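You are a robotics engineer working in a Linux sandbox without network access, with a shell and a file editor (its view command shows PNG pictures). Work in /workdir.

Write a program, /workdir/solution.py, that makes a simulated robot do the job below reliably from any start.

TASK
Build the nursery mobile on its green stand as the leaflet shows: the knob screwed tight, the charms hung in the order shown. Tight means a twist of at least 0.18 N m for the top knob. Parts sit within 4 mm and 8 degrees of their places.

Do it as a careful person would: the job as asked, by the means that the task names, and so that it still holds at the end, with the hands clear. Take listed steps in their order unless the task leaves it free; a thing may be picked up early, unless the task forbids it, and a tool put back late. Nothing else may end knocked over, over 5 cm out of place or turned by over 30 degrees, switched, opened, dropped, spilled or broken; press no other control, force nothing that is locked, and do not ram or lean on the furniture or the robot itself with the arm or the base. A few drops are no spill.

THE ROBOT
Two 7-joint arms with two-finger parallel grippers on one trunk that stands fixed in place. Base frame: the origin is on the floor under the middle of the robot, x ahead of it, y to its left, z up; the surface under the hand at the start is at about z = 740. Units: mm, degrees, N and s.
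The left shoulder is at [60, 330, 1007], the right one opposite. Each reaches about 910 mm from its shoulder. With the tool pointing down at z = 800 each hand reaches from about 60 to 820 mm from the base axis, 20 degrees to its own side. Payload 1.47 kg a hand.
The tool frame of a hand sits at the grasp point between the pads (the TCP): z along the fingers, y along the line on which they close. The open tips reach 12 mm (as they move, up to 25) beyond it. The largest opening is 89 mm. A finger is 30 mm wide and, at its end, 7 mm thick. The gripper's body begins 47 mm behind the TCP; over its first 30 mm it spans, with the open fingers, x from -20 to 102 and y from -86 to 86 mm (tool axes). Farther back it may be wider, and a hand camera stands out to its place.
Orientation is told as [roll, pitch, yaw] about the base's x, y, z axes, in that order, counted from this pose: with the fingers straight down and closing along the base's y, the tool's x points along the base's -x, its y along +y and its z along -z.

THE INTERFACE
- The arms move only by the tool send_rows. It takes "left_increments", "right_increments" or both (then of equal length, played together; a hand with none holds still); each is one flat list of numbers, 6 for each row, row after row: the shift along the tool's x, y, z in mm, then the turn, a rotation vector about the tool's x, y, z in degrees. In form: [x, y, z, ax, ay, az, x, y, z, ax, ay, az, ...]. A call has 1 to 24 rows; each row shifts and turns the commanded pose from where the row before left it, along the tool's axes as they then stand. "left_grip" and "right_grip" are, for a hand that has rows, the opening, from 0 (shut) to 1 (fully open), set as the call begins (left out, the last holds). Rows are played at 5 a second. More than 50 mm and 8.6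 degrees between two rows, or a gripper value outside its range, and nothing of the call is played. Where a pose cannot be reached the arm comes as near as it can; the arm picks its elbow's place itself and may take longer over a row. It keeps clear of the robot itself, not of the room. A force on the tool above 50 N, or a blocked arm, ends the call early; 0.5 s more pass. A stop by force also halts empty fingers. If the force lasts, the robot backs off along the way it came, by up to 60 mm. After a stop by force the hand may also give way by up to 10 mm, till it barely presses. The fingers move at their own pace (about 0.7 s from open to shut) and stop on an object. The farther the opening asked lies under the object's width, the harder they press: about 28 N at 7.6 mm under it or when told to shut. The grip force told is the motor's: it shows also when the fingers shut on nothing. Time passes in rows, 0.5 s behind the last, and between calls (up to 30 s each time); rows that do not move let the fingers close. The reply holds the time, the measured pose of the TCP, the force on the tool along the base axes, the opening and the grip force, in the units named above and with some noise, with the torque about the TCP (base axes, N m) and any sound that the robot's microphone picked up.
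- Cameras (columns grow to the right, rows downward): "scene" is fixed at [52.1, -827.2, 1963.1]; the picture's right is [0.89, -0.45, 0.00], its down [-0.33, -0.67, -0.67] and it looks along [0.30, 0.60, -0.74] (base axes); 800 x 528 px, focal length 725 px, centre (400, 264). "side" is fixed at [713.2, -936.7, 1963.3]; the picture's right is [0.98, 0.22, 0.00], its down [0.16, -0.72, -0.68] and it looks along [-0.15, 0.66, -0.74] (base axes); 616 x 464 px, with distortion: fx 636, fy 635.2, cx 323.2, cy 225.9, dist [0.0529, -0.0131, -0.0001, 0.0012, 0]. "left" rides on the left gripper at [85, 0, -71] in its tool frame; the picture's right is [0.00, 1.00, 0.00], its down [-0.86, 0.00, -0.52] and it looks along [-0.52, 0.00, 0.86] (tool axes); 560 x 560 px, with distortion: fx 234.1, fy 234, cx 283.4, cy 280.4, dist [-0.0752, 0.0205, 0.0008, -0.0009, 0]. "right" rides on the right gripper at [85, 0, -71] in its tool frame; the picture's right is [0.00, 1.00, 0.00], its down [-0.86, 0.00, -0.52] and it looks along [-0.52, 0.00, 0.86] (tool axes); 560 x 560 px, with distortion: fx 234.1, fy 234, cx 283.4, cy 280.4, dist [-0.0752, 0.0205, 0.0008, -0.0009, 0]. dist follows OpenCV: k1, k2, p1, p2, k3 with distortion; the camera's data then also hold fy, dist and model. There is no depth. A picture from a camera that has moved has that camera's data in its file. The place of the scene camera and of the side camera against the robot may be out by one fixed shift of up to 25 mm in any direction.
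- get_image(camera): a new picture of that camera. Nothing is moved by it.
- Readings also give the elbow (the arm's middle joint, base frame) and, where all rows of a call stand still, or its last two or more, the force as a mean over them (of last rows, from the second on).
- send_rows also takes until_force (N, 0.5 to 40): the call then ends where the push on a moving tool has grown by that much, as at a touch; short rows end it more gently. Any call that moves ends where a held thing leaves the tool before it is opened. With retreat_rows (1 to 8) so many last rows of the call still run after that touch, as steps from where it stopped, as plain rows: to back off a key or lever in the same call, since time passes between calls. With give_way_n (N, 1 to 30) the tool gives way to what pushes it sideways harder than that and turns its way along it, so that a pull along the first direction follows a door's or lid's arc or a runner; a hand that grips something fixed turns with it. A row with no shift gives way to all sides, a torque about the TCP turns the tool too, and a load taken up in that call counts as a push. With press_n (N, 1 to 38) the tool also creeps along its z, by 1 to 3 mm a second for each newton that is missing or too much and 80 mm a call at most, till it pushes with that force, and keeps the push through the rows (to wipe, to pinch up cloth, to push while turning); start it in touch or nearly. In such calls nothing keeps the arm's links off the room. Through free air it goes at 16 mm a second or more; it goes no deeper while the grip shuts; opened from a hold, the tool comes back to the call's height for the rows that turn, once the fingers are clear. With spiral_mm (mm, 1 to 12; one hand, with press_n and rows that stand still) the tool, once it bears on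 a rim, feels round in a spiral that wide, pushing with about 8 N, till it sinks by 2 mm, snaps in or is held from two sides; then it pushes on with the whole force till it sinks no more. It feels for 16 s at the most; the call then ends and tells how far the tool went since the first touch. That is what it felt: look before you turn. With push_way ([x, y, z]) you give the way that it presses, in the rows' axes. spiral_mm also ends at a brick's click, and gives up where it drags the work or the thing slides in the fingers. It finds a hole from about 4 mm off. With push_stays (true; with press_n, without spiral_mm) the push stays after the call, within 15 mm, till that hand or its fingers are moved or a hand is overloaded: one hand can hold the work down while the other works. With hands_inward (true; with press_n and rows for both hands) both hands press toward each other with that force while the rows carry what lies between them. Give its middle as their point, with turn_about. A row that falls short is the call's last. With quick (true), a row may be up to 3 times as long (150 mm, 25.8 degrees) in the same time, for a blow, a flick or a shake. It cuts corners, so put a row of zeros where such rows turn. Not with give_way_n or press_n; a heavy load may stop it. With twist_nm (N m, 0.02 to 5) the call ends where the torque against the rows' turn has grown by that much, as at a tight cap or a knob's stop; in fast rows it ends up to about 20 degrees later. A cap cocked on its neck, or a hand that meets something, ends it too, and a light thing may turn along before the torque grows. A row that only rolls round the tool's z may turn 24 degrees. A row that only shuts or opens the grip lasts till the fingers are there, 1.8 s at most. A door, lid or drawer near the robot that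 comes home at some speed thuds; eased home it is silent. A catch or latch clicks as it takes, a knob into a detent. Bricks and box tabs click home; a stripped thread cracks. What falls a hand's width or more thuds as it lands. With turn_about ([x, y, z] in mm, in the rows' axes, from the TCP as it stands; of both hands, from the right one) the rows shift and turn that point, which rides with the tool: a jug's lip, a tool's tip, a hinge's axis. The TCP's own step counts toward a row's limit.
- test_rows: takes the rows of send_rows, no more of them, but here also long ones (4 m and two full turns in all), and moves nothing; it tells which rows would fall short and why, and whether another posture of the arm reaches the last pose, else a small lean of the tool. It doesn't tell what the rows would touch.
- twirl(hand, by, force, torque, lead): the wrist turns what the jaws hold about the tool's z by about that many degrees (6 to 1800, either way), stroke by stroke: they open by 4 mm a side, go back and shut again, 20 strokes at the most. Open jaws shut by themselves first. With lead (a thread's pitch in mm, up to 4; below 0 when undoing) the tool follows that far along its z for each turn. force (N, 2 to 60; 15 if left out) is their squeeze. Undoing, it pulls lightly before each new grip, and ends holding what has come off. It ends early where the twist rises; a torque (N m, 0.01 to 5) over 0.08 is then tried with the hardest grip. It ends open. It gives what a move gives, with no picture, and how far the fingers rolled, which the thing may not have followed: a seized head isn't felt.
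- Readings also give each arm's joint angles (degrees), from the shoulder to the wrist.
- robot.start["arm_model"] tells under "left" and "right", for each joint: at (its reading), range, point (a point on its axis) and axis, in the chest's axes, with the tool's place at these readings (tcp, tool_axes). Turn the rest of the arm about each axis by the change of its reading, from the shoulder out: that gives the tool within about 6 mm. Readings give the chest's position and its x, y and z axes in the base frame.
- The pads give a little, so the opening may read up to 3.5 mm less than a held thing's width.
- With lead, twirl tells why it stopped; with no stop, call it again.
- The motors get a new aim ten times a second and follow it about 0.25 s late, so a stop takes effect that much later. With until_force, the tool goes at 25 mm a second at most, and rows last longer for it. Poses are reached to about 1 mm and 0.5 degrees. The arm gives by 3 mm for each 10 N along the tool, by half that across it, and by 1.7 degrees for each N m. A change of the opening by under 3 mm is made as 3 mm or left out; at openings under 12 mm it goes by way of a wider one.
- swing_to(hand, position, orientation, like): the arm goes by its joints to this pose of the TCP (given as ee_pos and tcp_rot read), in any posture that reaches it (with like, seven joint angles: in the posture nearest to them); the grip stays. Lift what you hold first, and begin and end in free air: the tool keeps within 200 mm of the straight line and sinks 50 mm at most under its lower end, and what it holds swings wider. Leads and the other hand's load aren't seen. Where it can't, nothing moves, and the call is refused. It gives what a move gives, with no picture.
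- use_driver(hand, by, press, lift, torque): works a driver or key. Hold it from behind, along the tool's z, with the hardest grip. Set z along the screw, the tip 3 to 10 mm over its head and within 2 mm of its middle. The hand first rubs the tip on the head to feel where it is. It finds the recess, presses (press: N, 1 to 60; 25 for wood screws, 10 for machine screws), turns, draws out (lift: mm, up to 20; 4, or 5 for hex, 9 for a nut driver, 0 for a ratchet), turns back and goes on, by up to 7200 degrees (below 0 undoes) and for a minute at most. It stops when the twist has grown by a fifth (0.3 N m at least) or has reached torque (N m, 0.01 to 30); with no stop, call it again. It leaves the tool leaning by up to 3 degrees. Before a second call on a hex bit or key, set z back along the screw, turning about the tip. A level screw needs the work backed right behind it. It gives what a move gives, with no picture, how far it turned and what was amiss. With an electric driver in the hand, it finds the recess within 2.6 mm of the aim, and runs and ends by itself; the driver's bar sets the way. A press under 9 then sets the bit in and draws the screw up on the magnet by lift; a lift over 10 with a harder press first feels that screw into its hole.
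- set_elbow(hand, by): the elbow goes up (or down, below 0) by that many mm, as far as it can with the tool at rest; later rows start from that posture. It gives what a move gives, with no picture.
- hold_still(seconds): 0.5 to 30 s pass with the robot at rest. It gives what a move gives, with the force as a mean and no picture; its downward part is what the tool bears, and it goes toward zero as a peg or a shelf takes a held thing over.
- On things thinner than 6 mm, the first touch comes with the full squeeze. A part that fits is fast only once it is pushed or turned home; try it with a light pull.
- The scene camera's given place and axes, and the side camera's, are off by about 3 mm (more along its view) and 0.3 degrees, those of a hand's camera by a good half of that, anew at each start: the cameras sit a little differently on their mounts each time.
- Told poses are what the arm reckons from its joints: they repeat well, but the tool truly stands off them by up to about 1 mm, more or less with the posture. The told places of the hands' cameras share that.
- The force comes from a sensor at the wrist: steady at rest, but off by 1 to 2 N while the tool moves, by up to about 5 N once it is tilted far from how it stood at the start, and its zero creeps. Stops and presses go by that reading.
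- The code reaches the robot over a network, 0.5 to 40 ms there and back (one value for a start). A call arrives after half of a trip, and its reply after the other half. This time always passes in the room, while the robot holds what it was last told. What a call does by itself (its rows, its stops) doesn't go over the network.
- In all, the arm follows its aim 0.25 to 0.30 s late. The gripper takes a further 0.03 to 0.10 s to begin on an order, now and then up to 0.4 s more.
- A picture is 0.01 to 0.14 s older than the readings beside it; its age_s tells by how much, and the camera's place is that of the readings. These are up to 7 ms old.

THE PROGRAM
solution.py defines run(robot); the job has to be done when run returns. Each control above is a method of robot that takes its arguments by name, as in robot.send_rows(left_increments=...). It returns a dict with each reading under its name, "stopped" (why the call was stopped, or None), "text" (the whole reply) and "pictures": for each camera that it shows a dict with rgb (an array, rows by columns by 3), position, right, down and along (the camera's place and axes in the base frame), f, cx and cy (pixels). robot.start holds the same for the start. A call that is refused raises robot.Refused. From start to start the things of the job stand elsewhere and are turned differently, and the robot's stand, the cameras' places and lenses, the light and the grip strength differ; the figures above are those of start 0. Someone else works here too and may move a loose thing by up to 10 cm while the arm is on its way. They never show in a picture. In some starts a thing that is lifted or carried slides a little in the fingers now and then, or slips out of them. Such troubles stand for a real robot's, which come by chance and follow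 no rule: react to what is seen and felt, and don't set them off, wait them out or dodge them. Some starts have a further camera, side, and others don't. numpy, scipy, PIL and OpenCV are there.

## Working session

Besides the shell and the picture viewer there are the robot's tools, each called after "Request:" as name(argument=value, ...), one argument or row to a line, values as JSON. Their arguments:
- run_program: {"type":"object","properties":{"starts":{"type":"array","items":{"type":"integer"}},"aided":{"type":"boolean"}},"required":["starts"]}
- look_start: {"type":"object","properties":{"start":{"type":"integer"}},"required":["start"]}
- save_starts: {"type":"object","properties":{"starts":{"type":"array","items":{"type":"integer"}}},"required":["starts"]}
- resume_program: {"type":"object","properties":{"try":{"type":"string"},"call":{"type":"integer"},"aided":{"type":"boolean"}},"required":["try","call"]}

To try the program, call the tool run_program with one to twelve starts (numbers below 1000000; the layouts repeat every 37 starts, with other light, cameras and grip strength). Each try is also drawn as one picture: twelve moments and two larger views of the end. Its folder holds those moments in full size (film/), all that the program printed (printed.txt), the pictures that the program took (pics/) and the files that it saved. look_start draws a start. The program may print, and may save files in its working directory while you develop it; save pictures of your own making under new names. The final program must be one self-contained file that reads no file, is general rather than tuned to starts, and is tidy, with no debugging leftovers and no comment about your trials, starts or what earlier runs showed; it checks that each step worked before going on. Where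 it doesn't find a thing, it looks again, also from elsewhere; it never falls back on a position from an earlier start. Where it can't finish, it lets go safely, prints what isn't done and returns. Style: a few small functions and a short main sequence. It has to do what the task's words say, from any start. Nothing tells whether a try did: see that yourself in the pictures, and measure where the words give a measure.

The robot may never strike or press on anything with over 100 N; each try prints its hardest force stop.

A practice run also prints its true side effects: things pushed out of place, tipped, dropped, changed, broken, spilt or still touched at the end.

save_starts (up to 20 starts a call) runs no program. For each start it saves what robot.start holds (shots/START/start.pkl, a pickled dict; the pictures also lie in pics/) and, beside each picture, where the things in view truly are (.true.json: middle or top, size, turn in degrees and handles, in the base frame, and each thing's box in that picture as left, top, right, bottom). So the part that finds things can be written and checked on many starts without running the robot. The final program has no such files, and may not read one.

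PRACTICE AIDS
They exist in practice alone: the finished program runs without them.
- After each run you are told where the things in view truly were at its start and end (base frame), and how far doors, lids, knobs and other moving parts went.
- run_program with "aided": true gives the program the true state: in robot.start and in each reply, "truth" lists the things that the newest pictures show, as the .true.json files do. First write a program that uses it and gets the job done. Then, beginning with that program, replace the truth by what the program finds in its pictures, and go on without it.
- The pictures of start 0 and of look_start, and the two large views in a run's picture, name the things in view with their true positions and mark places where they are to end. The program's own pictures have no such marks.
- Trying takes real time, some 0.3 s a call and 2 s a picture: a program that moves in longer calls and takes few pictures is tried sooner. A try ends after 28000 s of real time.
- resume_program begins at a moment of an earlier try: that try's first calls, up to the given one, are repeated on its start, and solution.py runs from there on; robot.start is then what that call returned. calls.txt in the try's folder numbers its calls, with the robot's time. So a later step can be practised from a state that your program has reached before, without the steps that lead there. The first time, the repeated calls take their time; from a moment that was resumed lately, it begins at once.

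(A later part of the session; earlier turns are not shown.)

```bash
cd /workdir; cat dev/p5_bench.py dev/p6_plan.py
```

```text
# ---------------------------------------------------------------- the bench

Grip = namedtuple('Grip', 'width x floor headings leans')    # floor: the height of the pads' lowest corner
ROUND, SQUARE = range(0, 360, 30), range(0, 360, 90)
FLAT, LOOSE = np.array([8, 8, 0, 0, 0, 8]), np.array([4, 4, 1.5, 3, 3, 5])    # doubts about a pose
SURE = 0.62                                                   # the score from which a match is believed


def turned(height, yaws):
    return [frame(z=height, yaw=yaw) for yaw in yaws]


class Thing:
    """Something on the table: how it looks, how it may rest, how it is gripped and where it is."""

    def __init__(self, name, shape, colour='', rests=(), grip=None):
        self.name, self.shape, self.colour, self.rests, self.grip = name, shape, colour, rests, grip
        self.pose, self.mounted = None, False

    def grasp(self, heading, lean):
        """The tool's pose on the part, in the part's frame."""
        corner = frame(self.grip.x, 0, self.grip.floor, heading) @ tool(lean / 5 - 15, 0, 0, 0, lean)
        return corner @ frame(15, 0, -tip_reach(self.grip.width))

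    def middle(self):
        return apply(self.pose, self.shape.solids[0].mean(0))


class Bench:
    """The two hands and what is known of the things on the table."""

    def __init__(self, robot):
        self.left, self.right = self.hands = Hand(robot, 'left'), Hand(robot, 'right')
        self.stand = Thing('stand', STAND, 'green wood', turned(TABLE, [0]), Grip(26, 0, 128, ROUND, (0, 15, 30, 45)))
        self.hub = Thing('hub', HUB, 'white', turned(TABLE, range(0, 90, 10)), Grip(56, 0, 5, SQUARE, (0, 15, 30)))
        self.knob = Thing('knob', KNOB, 'white', turned(TABLE, [0]), Grip(28, 0, 9.5, ROUND, (0, 15, 30)))
        self.arms = [Thing('arm', ARM, 'green', turned(770, range(-60, 61, 6)), Grip(12, 41.5, -6, [0], (0, 10, 20, 30)))
                     for _ in range(4)]
        self.charms = [Thing(name, shape, name, grip=Grip(16, 0, 4.5, [0], (15, 25, 35, 45)))
                       for name, shape in CHARMS.items()]
        self.leaflet = Thing('leaflet', LEAFLET, 'white', turned(TABLE, range(-20, 21, 4)))
        self.rack, self.board, self.wall = Thing('rack', RACK), Thing('board', BOARD), Thing('wall', WALL)
        self.things = [self.stand, self.hub, self.knob, *self.arms, *self.charms,
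                       self.leaflet, self.rack, self.board, self.wall]
        self.area, self.tight = None, False

    def around(self, *left_out):
        """The (shape, pose) pairs of all other things whose place is known."""
        return [(t.shape, t.pose) for t in self.things if t.pose is not None and t not in left_out]

    def park(self, hand):
        rest = tool(280, 420 * hand.sign, 1100)
        if distance(hand.pose, rest) > 30:
            hand.travel(rest)

    def make_way(self, hand):
        self.park(self.right if hand is self.left else self.left)

    def wake(self):
        """Brings both hands over the table, elbows up, and calibrates their cameras."""
        for hand in self.hands if self.left.pose[1, 3] < 150 else self.hands[::-1]:
            hand.grip(89)
            hand.swing(tool(510, 330 * hand.sign, 1090, 0, 15))
        for hand in self.hands:
            for y in (330, 250, 400):
                hand.travel(tool(620, y * hand.sign, 1090, 0, 50))
                if hand.calibrate():
                    break

    def survey(self):
        """Pictures of the whole table, each part of it from two sides."""
        views = []
        for hand, ys in ((self.right, [-330]), (self.left, [380, 70])):
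            for y, (x, lean) in product(ys, ((620, 50), (510, 15))):
                hand.travel(tool(x, y, 1090, 0, lean))
                views.append(hand.look())
            self.park(hand)
        return views

    def find(self, views, thing, count=2, cell=2.5, area=None):
        """The matches of a thing in these views that are apart from each other, the best first."""
        covers = self.around(thing, self.rack, self.board)
        found = []
        for view in views:
            for guess in guesses(view, thing.shape, thing.colour.replace(' wood', ''), thing.rests,
                                 area or self.area, covers, count, cell):
                score, pose = match(view, thing.shape, thing.colour, guess, [4 * cell, 4 * cell, 0, 0, 0, 10],
                                    covers=covers, spread=1.6 * cell)
                core = apply(pose, thing.shape.core)
                found.append((score * np.any([v.coloured(core, thing.colour, covers) for v in views], 0).mean(), pose))
        apart = []
        for score, pose in sorted(found, key=lambda m: -m[0]):
            if all(norm(apply(pose, thing.shape.core.mean(0)) - apply(p, thing.shape.core.mean(0))) > 30 for _, p in apart):
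                apart.append((score, pose))
        return apart

    def place(self, views, thing, least=SURE, **search):
        found = self.find(views, thing, **search)
        if not found or found[0][0] < least:
            raise Trouble(f'the {thing.name} is not to be seen')
        thing.pose = found[0][1]

    def find_table(self, views):
        """The table's front edge, the wall at its left end, and the leaflet."""
        xs, ys = np.arange(250.0, 900, 5), np.arange(-600.0, 900, 5)
        wood = np.any([v.coloured(box(xs, ys, [TABLE]), 'wood') for v in views], 0).reshape(len(xs), -1)
        front, left = xs[wood.sum(1) > 0.4 * wood.sum(1).max()][0], ys[wood.sum(0) > 20][-1]
        self.area, self.wall.pose = (front, 900, -600, left), frame(0, left, TABLE)
        self.place(views, self.leaflet, 0.3, count=1, cell=5, area=(650, 950, 0, left))

    def find_arms(self, views, loose):
        """The arms on their board, which lies under them."""
        found = [pose for score, pose in self.find(views, loose[0], count=6) if score > SURE]
        if len(found) < len(loose):
            raise Trouble('an arm is not to be seen')
        for arm, pose in zip(loose, found):
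            arm.pose = pose
        middle = np.mean([arm.pose @ frame(56.5) for arm in loose], 0)
        self.board.pose = frame(*middle[:2, 3], TABLE, yaw_of(middle))

    def find_charms(self, views):
        """The rack by its row of beads, and each charm's slot by its colour."""
        if any(charm.mounted or charm.pose is None for charm in self.charms) and self.rack.pose is not None:
            return
        row = Thing('row of charms', BEAD_ROW, ' '.join(CHARMS), turned(865, range(-45, 46, 3)))
        for charm in self.charms:
            charm.pose = None
        self.place(views, row)
        self.rack.pose = row.pose
        for charm in self.charms:
            charm.pose = max((row.pose @ frame(y=y) for y in SLOTS),
                             key=lambda p: sum(v.coloured(apply(p, BEAD.core), charm.colour).sum() for v in views))

    def find_mobile(self, views):
        """The stand, and with it whatever is mounted on it."""
        mounted = [(part, inv(level(self.hub.pose)) @ part.pose) for part in self.things if part.mounted]
        facing = yaw_of(self.hub.pose) if mounted else 0
        for part, _ in mounted:
            part.pose = None
        self.place(views, self.stand, 0.45)
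        if mounted:
            x, y = self.stand.pose[:2, 3]
            top = Thing('hub', HUB, 'white green', turned(890, facing + np.arange(-45, 45, 6)))
            top.pose = max((match(view, HUB, top.colour, frame(x, y) @ rest, [2, 2, 0, 0, 0, 4])
                            for view in views for rest in top.rests), key=lambda m: m[0])[1]
            for part, relative in mounted:
                part.pose = frame(x, y, 890, yaw_of(top.pose)) @ relative

    def take_stock(self):
        views = self.survey()
        loose = [part for part in (self.knob, self.hub, *self.arms)
                 if not part.mounted and part not in (self.left.load, self.right.load)]
        for thing in loose + [self.stand, self.leaflet]:
            thing.pose = None
        self.find_table(views)
        self.find_mobile(views)
        self.find_charms(views)
        if any(arm in loose for arm in self.arms):
            self.find_arms(views, [arm for arm in self.arms if arm in loose])
        for part in (self.knob, self.hub):
            if part in loose:
                self.place(views, part)

    def sight(self, view, thing, doubt=FLAT):
        """Refines a thing's pose from a view; raises if it is not seen where it should be."""
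        shape = BEAD if thing in self.charms and not thing.mounted else thing.shape
        doubt = doubt * (1, 1, 1, 1, 1, shape in (HUB, ARM))
        changes = [np.zeros(6)] + [sign * row for row in np.diag(np.minimum(doubt, 4)) if row.any() for sign in (1, -1)]
        score, pose = best_of((match(view, shape, thing.colour, nudged(thing.pose, change, thing.pose[:3, :3]), doubt,
                                     covers=self.around(thing, self.board), spread=5) for change in changes), 0.74)
        if score < SURE:
            raise Trouble(f'the {thing.name} is not where it should be')
        if thing is self.hub and thing.mounted:
            change = level(pose) @ inv(level(thing.pose))
            for part in self.things:
                if part.mounted:
                    part.pose = change @ part.pose
            self.stand.pose = at_height(level(pose), TABLE)
        thing.pose = pose


# ---------------------------------------------------------------- planning

HOOKS = {'heart': 180, 'moon': 90, 'cloud': 0, 'star': -90}    # clockwise from above, as on the leaflet
SOCKET, HOOK = frame(18, 0, 22), frame(102, 0, 8)              # an arm on the hub, a charm on an arm
HUB_SEAT, KNOB_SEAT = frame(z=150), frame(z=180)               # on the stand
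KNOB_START = frame(z=188)
MOBILE = Shape([lathe((138, 85), (138, 215))], spacing=10)     # the room that the finished mobile takes
HARD = 4.0                                                     # a plan that costs more is not tried


def cheapest(options, further):
    """The least (cost, option), where the slow further cost is worked out only as needed."""
    least, best = np.inf, None
    for cost, option in sorted(options, key=lambda o: o[0]):
        if cost >= min(least, 3 * HARD):
            break
        cost += further(option)
        if cost < least:
            least, best = cost, option
    return least, best


def ways(bench, part, goals):
    """(cost, (hand, grasp, goal)) for each way to bring a part to one of the goals, by reach alone."""
    lowest = part.grip.floor if part is bench.stand else part.shape.skin[:, 2].min()

    def effort(hand, place, grasp):
        return max(hand.effort(p @ grasp) for p in (place, at_height(place, CLEAR - lowest)))

    for hand, heading, lean in product(bench.hands, part.grip.headings, part.grip.leans):
        grasp = part.grasp(heading, lean)
        first = effort(hand, part.pose, grasp) + (lean / 60) ** 2 + (hand.twist(part.pose @ grasp) / 400) ** 2
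        for goal in goals if first < 3 * HARD else ():
            yield first + effort(hand, goal, grasp) + (hand.twist(goal @ grasp) / 400) ** 2, (hand, grasp, goal)


def crowding(pose, opening, others):
    """The cost of coming down to a tool pose between other things."""
    return excess(-min(gap(gripper(opening), raised(pose, z), others) for z in (10, 50, 100, 160)), -11, -3)


def plan(bench, part, goals):
    """The best (hand, grasp, goal) to bring a part to one of the goals."""
    others, opening = bench.around(part), part.grip.width + 22
    crowded = {}

    def further(way):
        key = way[1].tobytes()
        if key not in crowded:
            crowded[key] = crowding(part.pose @ way[1], opening, others)
        return crowded[key]

    cost, way = cheapest(ways(bench, part, goals), further)
    if cost > HARD:
        raise Trouble(f'no hand can get at the {part.name}')
    return way


def sockets(hub):
    return [level(hub @ frame(yaw=yaw) @ SOCKET) for yaw in SQUARE]


def hook(arm, charm):
    """Where a charm hangs on an arm; all the charms face one way."""
    return level(arm @ HOOK) @ frame(yaw=-HOOKS[charm.name])


def outside(place, charm, by):
    """A charm's place moved out of its fork."""
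    return place @ frame(yaw=HOOKS[charm.name]) @ frame(by) @ frame(yaw=-HOOKS[charm.name])


def site_cost(bench, site):
    """How hard it is to build the mobile with its stand at this pose."""
    def least(part, goal):
        return min((cost for cost, _ in ways(bench, part, [goal])), default=HARD)

    def room(shape, *things):
        return gap(shape, site, [(thing.shape, thing.pose) for thing in things])

    cost = (excess(-site[0, 3] + bench.area[0], -85, -70) + excess(-room(MOBILE, bench.wall), -70, -30)
            + excess(-room(MOBILE, bench.leaflet), -55, -25) + excess(-room(MOBILE, bench.rack), -65, -35)
            + excess(-distance(site, bench.knob.pose), -175, -145) + excess(-distance(site, bench.hub.pose), -125, -110)
            + min(hand.effort(site @ frame(z=260) @ tool(0, 0, 0)) for hand in bench.hands))
    if distance(site, bench.stand.pose) > 1:
        cost += excess(-room(STAND, bench.board), -25, -10)
    if cost < HARD:
        cost += sum(least(bench.arms[0], socket) for socket in sockets(site @ HUB_SEAT)) / 2
        for charm in bench.charms:
            cost += least(charm, outside(hook(site @ HUB_SEAT @ frame(yaw=HOOKS[charm.name]) @ SOCKET, charm), charm, 35))
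    return cost


def choose_site(bench):
    """Where the stand should be, turned as the mobile will face: where it is, if that will do."""
    def site(x, y):
        return frame(x, y, TABLE, bench.left.azimuth(frame(x, y)) + 47)

    here = site(*bench.stand.pose[:2, 3])
    others = [site(x, y) for x in range(int(bench.area[0]) + 85, 780, 20) for y in range(-160, 400, 20)]
    options = [(0, here)] + [(1.5 + distance(here, other) / 250, other) for other in others]
    return cheapest(options, lambda option: site_cost(bench, option))[1]
```

```bash
cd /workdir; cat dev/p7_steps.py dev/dbg.py dev/t.py dev/ed.py mk.sh lg.sh; ls runs | tail -30; ls
```

```text
# ---------------------------------------------------------------- handling

def check_load(hand):
    """Measures how the part sits in the fingers, in which it may have slid."""
    part, view = hand.load, hand.look()
    view.near.pop()
    guess = view.tool @ hand.held
    axes = frame(yaw=heading_of(view.tool))[:3, :3]
    doubt = [3, 0.4, 1 if part.name in CHARMS else 3, 1, 4, 1]
    support, pose = best_of((fit(view, part.shape, nudged(guess, np.array([0, 0, -slide, 0, pitch, 0]), axes), doubt, axes,
                                 spread=6)[::-1] for pitch in (0, 7, -7) for slide in (0, 4, 8, 12)), 0.72)
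    if support > 0.5:
        hand.held = inv(view.tool) @ pose


def fetch(bench, part, goals):
    """Grips a part so that it can go to one of the goals; returns the hand and that goal."""
    for hand in bench.hands:
        if hand.load is part:
            return hand, min(goals, key=lambda goal: hand.effort(hand.above(goal @ inv(hand.held))))
    hand, grasp, goal = plan(bench, part, goals)
    bench.make_way(hand)
    hand.grip(part.grip.width + 22)
    bench.sight(hand.look_at(part.pose @ grasp, part.middle()), part)
    hand.travel(hand.above(part.pose @ grasp))
    hand.feel(raised(part.pose @ grasp, 65))
    bench.sight(hand.look(), part)
    hand.settle(raised(part.pose @ grasp, 45), 1.0)
    hand.feel(part.pose @ grasp, within=0.5)
    hand.grip(0)
    if abs(hand.opening - part.grip.width) > 4:
        raise Trouble(f'the fingers did not close on the {part.name}')
    hand.load, hand.held = part, inv(hand.pose) @ part.pose
    hand.held[1, 3] = 0
    part.pose = None
    return hand, goal


def lower(hand, goal, beyond=2.5, force=3.5):
    """Lowers the load to a pose until it bears; returns how far above that pose it stands."""
    hand.move(raised(goal, -beyond) @ inv(hand.held), pace=2, until_force=force)
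    return (hand.pose @ hand.held)[2, 3] - goal[2, 3]


def seat(hand, goal, over):
    """Sets the load, from over mm higher, into its seat, feeling for the hole if it bears on a rim."""
    hand.feel(raised(goal, over + 12) @ inv(hand.held))
    check_load(hand)
    hand.settle(raised(goal, over + 3) @ inv(hand.held), 0.3)
    if lower(hand, goal) > 4 and lower(hand, goal, force=8) > 4:
        hand.send(np.zeros((5, 6)), press_n=7, spiral_mm=3, push_way=(-hand.pose[2, :3]).tolist())
        if (hand.pose @ hand.held)[2, 3] - goal[2, 3] > 4:
            raise Trouble(f'the {hand.load.name} does not go into its seat')


def release(hand, mounted=True):
    part, hand.load = hand.load, None
    part.pose, part.mounted = hand.pose @ hand.held, mounted
    hand.grip(part.grip.width + 18)
    hand.move(raised(hand.pose, 40), pace=10)


def confirm(bench, hand, part):
    bench.sight(hand.look_at(hand.pose, part.middle()), part, LOOSE)


# ---------------------------------------------------------------- the steps

def set_stand(bench):
    """Step 1: the stand, moved only if the mobile cannot be built where it is."""
    stand, site = bench.stand, choose_site(bench)
    if distance(site, stand.pose) > 1:
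        start = stand.pose
        hand, goal = fetch(bench, stand, [frame(*site[:3, 3], yaw_of(start))])
        passed = [goal + share * (start - goal) for share in np.linspace(0, 1, 12)]
        lift = 12 if min(gap(STAND, pose, bench.around()) for pose in passed) > 10 else 55
        hand.move(raised(hand.pose, lift + 5), pace=8)
        hand.move(raised(goal, lift) @ inv(hand.held), pace=20)
        check_load(hand)
        hand.move(raised(goal, -8) @ inv(hand.held), pace=3, until_force=9)
        release(hand, mounted=False)
        stand.pose = frame(*stand.pose[:2, 3], TABLE)
        confirm(bench, hand, stand)
    stand.pose = frame(*stand.pose[:3, 3], yaw_of(site))


def fit_hub(bench):
    """Step 2: the hub onto the post."""
    hub, stand = bench.hub, bench.stand
    hand, goal = fetch(bench, hub, [stand.pose @ HUB_SEAT @ frame(yaw=yaw) for yaw in SQUARE])
    view = hand.look_at(goal @ inv(hand.held), goal[:3, 3])
    bench.sight(view, stand)
    stand.pose = fit(view, POST, stand.pose, [1.5, 1.5, 0, 0, 0, 0])[0]
    goal = frame(*(stand.pose @ HUB_SEAT)[:3, 3], yaw_of(goal))
    hand.travel(hand.above(goal @ inv(hand.held)))
    seat(hand, goal, 39)
    release(hand)
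    hub.pose = stand.pose @ HUB_SEAT
    confirm(bench, hand, hub)


def fit_arm(bench):
    """Step 3: the loose arm nearest to the post into the free socket farthest from the board."""
    hub = bench.hub
    arm = min((a for a in bench.arms if not a.mounted),
              key=lambda a: 0 if a.pose is None else distance(a.pose @ frame(41.5), hub.pose))
    free = [k for k, socket in enumerate(sockets(hub.pose)) if arm_in(bench, socket) is None]
    k = max(free, key=lambda k: distance(sockets(hub.pose)[k], bench.board.pose))
    hand, goal = fetch(bench, arm, [sockets(hub.pose)[k]])
    bench.sight(hand.look_at(goal @ inv(hand.held), hub.middle()), hub, LOOSE)
    goal = sockets(hub.pose)[k]
    hand.travel(hand.above(goal @ inv(hand.held)))
    seat(hand, goal, 18)
    release(hand)
    confirm(bench, hand, arm)


def arm_in(bench, socket):
    return next((arm for arm in bench.arms if arm.mounted and distance(arm.pose @ HOOK, socket @ HOOK) < 60), None)


def start_knob(bench):
    """Step 4: the knob onto the stud, turned until its thread holds."""
    knob, stand = bench.knob, bench.stand
    hand, goal = fetch(bench, knob, [stand.pose @ KNOB_START @ frame(yaw=yaw) for yaw in ROUND])
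    bench.sight(hand.look_at(goal @ inv(hand.held), bench.hub.middle()), bench.hub, LOOSE)
    goal = frame(*bench.hub.pose[:2, 3], goal[2, 3], yaw_of(goal) + 70 - hand.twist(goal @ inv(hand.held)))
    hand.travel(hand.above(goal @ inv(hand.held)))
    seat(hand, goal, 3)
    start = hand.pose @ hand.held
    hand.move(*(start @ frame(z=-0.5 - turn / 240, yaw=-turn) @ inv(hand.held) for turn in range(7, 141, 7)))
    if hand.move(raised(hand.pose, 4), pace=0.5, until_force=3.5):
        raise Trouble('the thread of the knob has not caught')
    release(hand)
    confirm(bench, hand, knob)


def tighten_knob(bench):
    knob = bench.knob
    hand = min(bench.hands, key=lambda h: h.effort(knob.pose @ frame(z=70) @ tool(0, 0, 0, h.azimuth(knob.pose) - yaw_of(knob.pose))))
    bench.make_way(hand)
    hand.grip(knob.grip.width + 22)
    upright = frame(*knob.pose[:3, 3], hand.azimuth(knob.pose)) @ knob.grasp(0, 0)
    hand.travel(hand.above(upright))
    bench.sight(hand.look(), knob, LOOSE)
    hand.feel(frame(*knob.pose[:3, 3], hand.azimuth(knob.pose)) @ knob.grasp(0, 0), within=0.4)
    for _ in range(6):
        hand.note(hand.robot.twirl(hand=hand.side, by=720, torque=0.26, lead=1.5))
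        if hand.stopped:
            break
    tight = 'torque asked' in (hand.stopped or '')
    hand.grip(knob.grip.width + 22)
    hand.move(raised(hand.pose, 40), pace=10)
    knob.pose = bench.hub.pose @ frame(z=30)
    confirm(bench, hand, knob)
    if not tight:
        raise Trouble('the knob is not tight')
    bench.tight = True


def hang_charm(bench, charm):
    """Step 5: a charm out of its rack and into the fork of its arm."""
    def socket():
        return level(bench.hub.pose) @ frame(yaw=HOOKS[charm.name]) @ SOCKET

    arm, fresh = arm_in(bench, socket()), charm.pose is not None
    hand, goal = fetch(bench, charm, [outside(hook(socket(), charm), charm, 35)])
    if fresh:
        lifted = raised(hand.pose @ hand.held, 8)
        hand.feel(lifted @ inv(hand.held))
        hand.feel(lifted @ frame(-34) @ inv(hand.held))
    view = hand.look_at(goal @ inv(hand.held), apply(arm.pose, (50, 0, 8)))
    bench.hub.pose = at_height(level(bench.hub.pose), 890)
    bench.sight(view, bench.hub)
    arm.pose = socket()
    bench.sight(view, arm, np.array([0.3, 0.3, 0, 0, 0, 3]))
    goal = hook(arm.pose, charm)
    before = outside(goal, charm, 35 if HOOKS[charm.name] % 180 == 0 else 55)
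    hand.travel(hand.above(before @ inv(hand.held)))
    hand.feel(raised(before, 17) @ inv(hand.held))
    check_load(hand)
    hand.feel(raised(outside(goal, charm, 28), 17) @ inv(hand.held), within=0.5)
    hand.feel(raised(goal, 17) @ inv(hand.held), force=3.5, within=0.6)
    lower(hand, goal, beyond=4)
    release(hand)
    charm.pose = goal
    confirm(bench, hand, charm)


def build(bench):
    """The leaflet's steps that are still to do, in their order."""
    if not bench.hub.mounted:
        if not (bench.left.load or bench.right.load):
            set_stand(bench)
        else:
            bench.stand.pose = frame(*bench.stand.pose[:3, 3], bench.left.azimuth(bench.stand.pose) + 47)
        fit_hub(bench)
    while not all(arm.mounted for arm in bench.arms):
        fit_arm(bench)
    if not bench.knob.mounted:
        start_knob(bench)
    if not bench.tight:
        tighten_knob(bench)
    for charm in bench.charms:
        if not charm.mounted:
            hang_charm(bench, charm)


def run(robot):
    bench = Bench(robot)
    bench.wake()
    for _ in range(4):
        try:
            bench.take_stock()
            build(bench)
            break
        except Trouble as trouble:
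            print(trouble)
            for hand in bench.hands:
                if not hand.load and hand.pose[2, 3] < 980:
                    hand.grip(min(hand.opening + 20, 89))
                hand.travel(hand.above(hand.pose) if hand.pose[2, 3] < 980 else hand.pose)
    for hand in bench.hands:
        bench.park(hand)


# ================= development logging (not part of the final program)
import pickle as _pk, traceback as _tb, time as _tm, sys as _sys
np.set_printoptions(suppress=True, precision=1, linewidth=200)
_L = open('log.txt', 'w'); _shots = []; _S = dict(t=0, n=0, truth={}, bench=None, calls=0)
def _log(*a): print('%6.1f c%d' % (_S['t'], _S['calls']), *a, file=_L, flush=True)
def _show(p): return np.r_[p[:3, 3], Rotation.from_matrix(p[:3, :3]).as_euler('xyz', degrees=True)[::-1]]
class _Robot:
    def __init__(s, r): s.r = r; s.start = r.start; s.Refused = r.Refused; s.truth(r.start)
    def truth(s, rep):
        t = rep.get('truth')
        if isinstance(t, dict): t = t.get('things', t)
        if t: _S['truth'] = t
    def __getattr__(s, name):
        def call(**k):
            rep = getattr(s.r, name)(**k); _S['calls'] += 1
            _S['t'] = rep.get('time_s', _S['t']); s.truth(rep)
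            if name == 'get_image':
                b = _S['bench']; h = b.left if k['camera'] == 'left' else b.right
                _shots.append(dict(pic=rep['pictures'][k['camera']], opening=h.opening, offset=h.offset, wood=h.wood, truth=rep.get('truth'), side=h.side,
                                   things=[(t.name, None if t.pose is None else t.pose.copy(), t.mounted) for t in b.things], load=h.load and h.load.name, held=None if h.held is None else h.held.copy()))
                return rep
            side = k.get('hand') or ('left' if 'left_increments' in k else 'right')
            opts = {a: v for a, v in k.items() if not a.endswith('increments')}
            if rep.get('stopped') or name != 'send_rows' or 'press_n' in k or VERBOSE:
                _log('   ', name, side, opts if name != 'swing_to' else '', np.array(rep[side + '_ee_pos']), 'F', rep[side + '_contact_force'], 'w', rep[side + '_gripper_width'], 'J', np.round(rep[side + '_joint angles']).astype(int), (rep.get('stopped') or '')[:90],
                     *[l for l in rep['text'].split('\n') if 'first touch' in l])
            _S['elbow'] = max(_S.get('elbow', 0), rep['left_elbow'][1])
            if 'short' in rep['text']: _log('    SHORT', side, np.array(rep[side + '_ee_pos']), np.round(rep[side + '_joint angles']).astype(int), [l[:160] for l in rep['text'].split('\n') if 'short' in l])
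            if 'sound' in rep['text'] or 'heard' in rep['text']: _log('    SOUND', [l[:160] for l in rep['text'].split('\n') if 'sound' in l or 'heard' in l])
            return rep
        return call
VERBOSE = False
def _wrap(owner, name, after):
    f = owner[name] if isinstance(owner, dict) else getattr(owner, name)
    def g(*a, **k):
        before = after(a, k, None, None)
        r = f(*a, **k); after(a, k, r, before or True); return r
    if isinstance(owner, dict): owner[name] = g
    else: setattr(owner, name, g)
def _a_fit(a, k, r, b):
    if b is not None: _S['fit'] = r
def _a_match(a, k, r, b):
    if b is not None: _S['match'] = r
def _a_refit(a, k, r, b):
    if b is None: return [a[2].pose.copy()]
    _log('  refit #%d' % (len(_shots) - 1), a[2].name, 'score %.2f sup %.2f' % (_S['match'][0], _S['fit'][1]), _show(_S['match'][1]), 'd', _show(inv(b[0]) @ _S['match'][1]))
def _a_load(a, k, r, b):
    if b is None: return [a[0].held.copy()]
    _log('  load #%d' % (len(_shots) - 1), a[0].load.name, 'w', a[0].opening, 'sup %.2f' % _S['fit'][1], 'd', _show(inv(b[0]) @ a[0].held))
def _a_plan(a, k, r, b):
    if b is not None: _log(' plan', a[1].name, _show(a[1].pose)[:4], r[0].side, 'lean %.0f twist %.0f -> %.0f' % (lean_of(a[1].pose @ r[1]), r[0].twist(a[1].pose @ r[1]), r[0].twist(r[2] @ r[1])))
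def _a_lower(a, k, r, b):
    if b is not None: _log('  lower %.1f' % r)
def _a_stock(a, k, r, b):
    if b is not None: _log(' stock', *['%s %s' % (t.name, np.round(_show(t.pose)[:4]).astype(int)) for t in a[0].things if t.pose is not None])
def _a_init(a, k, r, b): _S['bench'] = a[0]
def _a_cal(a, k, r, b):
    if b is not None: _log('  calibrate', a[0].side, a[0].offset, '%.2f' % _S['fit'][1])
def _a_trouble(a, k, r, b):
    if b is not None: _log('TROUBLE #%d' % (len(_shots) - 1), a[1:], [f.name for f in _tb.extract_stack()[:-2] if f.name[0] != '_' and f.name not in ('g', 'run', '<module>')][-4:], 'last match %.2f' % _S.get('match', [0])[0])
_g = globals()
for _o, _n, _f in ((_g, 'fit', _a_fit), (_g, 'match', _a_match), (Bench, 'sight', _a_refit), (_g, 'check_load', _a_load), (_g, 'plan', _a_plan), (_g, 'lower', _a_lower),
                   (Bench, '__init__', _a_init), (Bench, 'take_stock', _a_stock), (Hand, 'calibrate', _a_cal), (Trouble, '__init__', _a_trouble)): _wrap(_o, _n, _f)
_run = run
def run(robot):
    t0 = _tm.process_time()
    try:
        _run(_Robot(robot)); _log('END')
    except Exception:
        _log('EXC', _tb.format_exc()[-700:]); print(_tb.format_exc()[-150:])
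    finally:
        _log('cpu %.0f s, %d pictures, elbow y %.0f' % (_tm.process_time() - t0, len(_shots), _S['elbow']))
        for s in _shots: s['pic'] = dict(s['pic'], rgb=cv2.imencode('.jpg', s['pic']['rgb'], [cv2.IMWRITE_JPEG_QUALITY, 98, cv2.IMWRITE_JPEG_SAMPLING_FACTOR, cv2.IMWRITE_JPEG_SAMPLING_FACTOR_444])[1])
        _pk.dump(_shots, open('shots.pkl', 'wb'))
import pickle,sys,time,glob,json
for f in sorted(glob.glob('/workdir/dev/p[1-6]_*.py')): exec(open(f).read())
np.set_printoptions(suppress=True,precision=2,linewidth=200)
def load(run):
    return {s['name']: s for s in pickle.load(open(glob.glob(f'/workdir/runs/{run}*/shots.pkl')[0], 'rb'))}
def mk(s,off=(0,0,0),wood=None):
    r=s['read'];p=s['pic']['position']
    h=min(('left','right'),key=lambda h:np.linalg.norm(np.array(r[h+'_ee_pos'])-p))
    return View(s['pic'],r[h+'_gripper_width'],np.array(off,float),wood)
def draw(v,items,k=3,pad=14,label='',size=None):
    pts=[]
    for shape,pose in items:
        p,_=shape.outline(apply(inv(pose),v.eye[:3,3])); w=apply(pose,p); s=v.shows(w); pts.append(v.project(w[s]))
    a=np.vstack(pts)
    if len(a)==0: a=np.array([[100,100.],[400,400]])
    lo=np.maximum(a.min(0).astype(int)-pad,0);hi=np.minimum(a.max(0).astype(int)+pad,560)
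    if size: k=min(size/(hi-lo))
    im=cv2.resize((v.rgb[lo[1]:hi[1],lo[0]:hi[0]]*255).astype(np.uint8),None,fx=k,fy=k,interpolation=cv2.INTER_CUBIC)
    for q in a: cv2.circle(im,tuple((((q-lo+.5)*k-.5)*16).round().astype(int)),14,(255,0,0),-1,cv2.LINE_AA,4)
    cv2.putText(im,label,(2,11),0,0.4,(255,255,0),1)
    return im
def sheet(ims,cols,fn='/workdir/tmp/a.png'):
    h=max(i.shape[0] for i in ims);w=max(i.shape[1] for i in ims)
    W=np.zeros((h*((len(ims)+cols-1)//cols),w*cols,3),np.uint8)
    for k,i in enumerate(ims): W[k//cols*h:k//cols*h+i.shape[0],k%cols*w:k%cols*w+i.shape[1]]=i
    cv2.imwrite(fn,W[...,::-1])
def show(p): return np.r_[p[:3,3],Rotation.from_matrix(p[:3,:3]).as_euler('xyz',degrees=True)[::-1]]

def surveys():
    out={}
    for f in sorted(glob.glob('/workdir/runs/009_*')+glob.glob('/workdir/runs/01[01]_*'),key=lambda f:int(f.split('start')[1])):
        out[int(f.split('start')[1])]={s['name']:s for s in pickle.load(open(f+'/shots.pkl','rb'))}
    return out
def truth(n):
    T={}
    for f in glob.glob(f'/workdir/shots/{n%37}/pics/000_*.true.json'):
        for x in json.load(open(f))['things']:
            l=T.setdefault(x['name'],[])
            if not any(y['centre']==x['centre'] for y in l): l.append(x)
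    return T

SH={'stand':STAND,'hub':HUB,'knob':KNOB,'arm':ARM,'leaflet':LEAFLET,'rack':RACK,'board':BOARD,'wall':WALL,**CHARMS}
def shots(run):
    S=pickle.load(open(glob.glob(f'/workdir/runs/{run}/shots.pkl')[0],'rb'))
    for s in S: s['pic']['rgb']=cv2.imdecode(s['pic']['rgb'],1)
    return S
def vw(s): return View(s['pic'],s['opening'],s['offset'],s['wood'])
def sub(fn,a,b):
    fn='/workdir/dev/'+fn
    import glob; fn=glob.glob(fn+'*')[0]
    s=open(fn).read(); assert s.count(a)==1,(fn,a,s.count(a)); open(fn,'w').write(s.replace(a,b))
#!/bin/sh
cd /workdir
cat dev/p[1-9]_*.py > solution.py
[ "$1" = final ] || cat dev/dbg.py >> solution.py
python3 -m py_compile solution.py && wc -l solution.py
#!/bin/bash
for d in $(ls -d /workdir/runs/$1_start* | sort -V); do echo "== $(basename $d)"; grep -hE "TROUBLE|EXC|SHORT|SOUND|Error|spiral|left the tool" $d/log.txt | sed -E "s/\{'press_n[^}]*\}/spiral/; s/J \[[^]]*\]//; s/stopped in row.*the (left|right) tool went//; s/'build', //" | uniq -f2 -w 20 | cut -c1-170 | head -${2:-8}; done
011_start28
011_start29
011_start30
011_start31
011_start32
011_start33
011_start34
011_start36
012_start0
012_start13
013_start0
013_start1
013_start2
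013_start3
013_start4
013_start5
013_start6
013_start7
014_start10
014_start11
014_start12
014_start14
014_start15
014_start16
014_start17
014_start18
014_start19
014_start7
014_start8
014_start9
__pycache__
dev
lg.sh
mk.sh
pics
runs
shots
solution.py
start0
tmp
```

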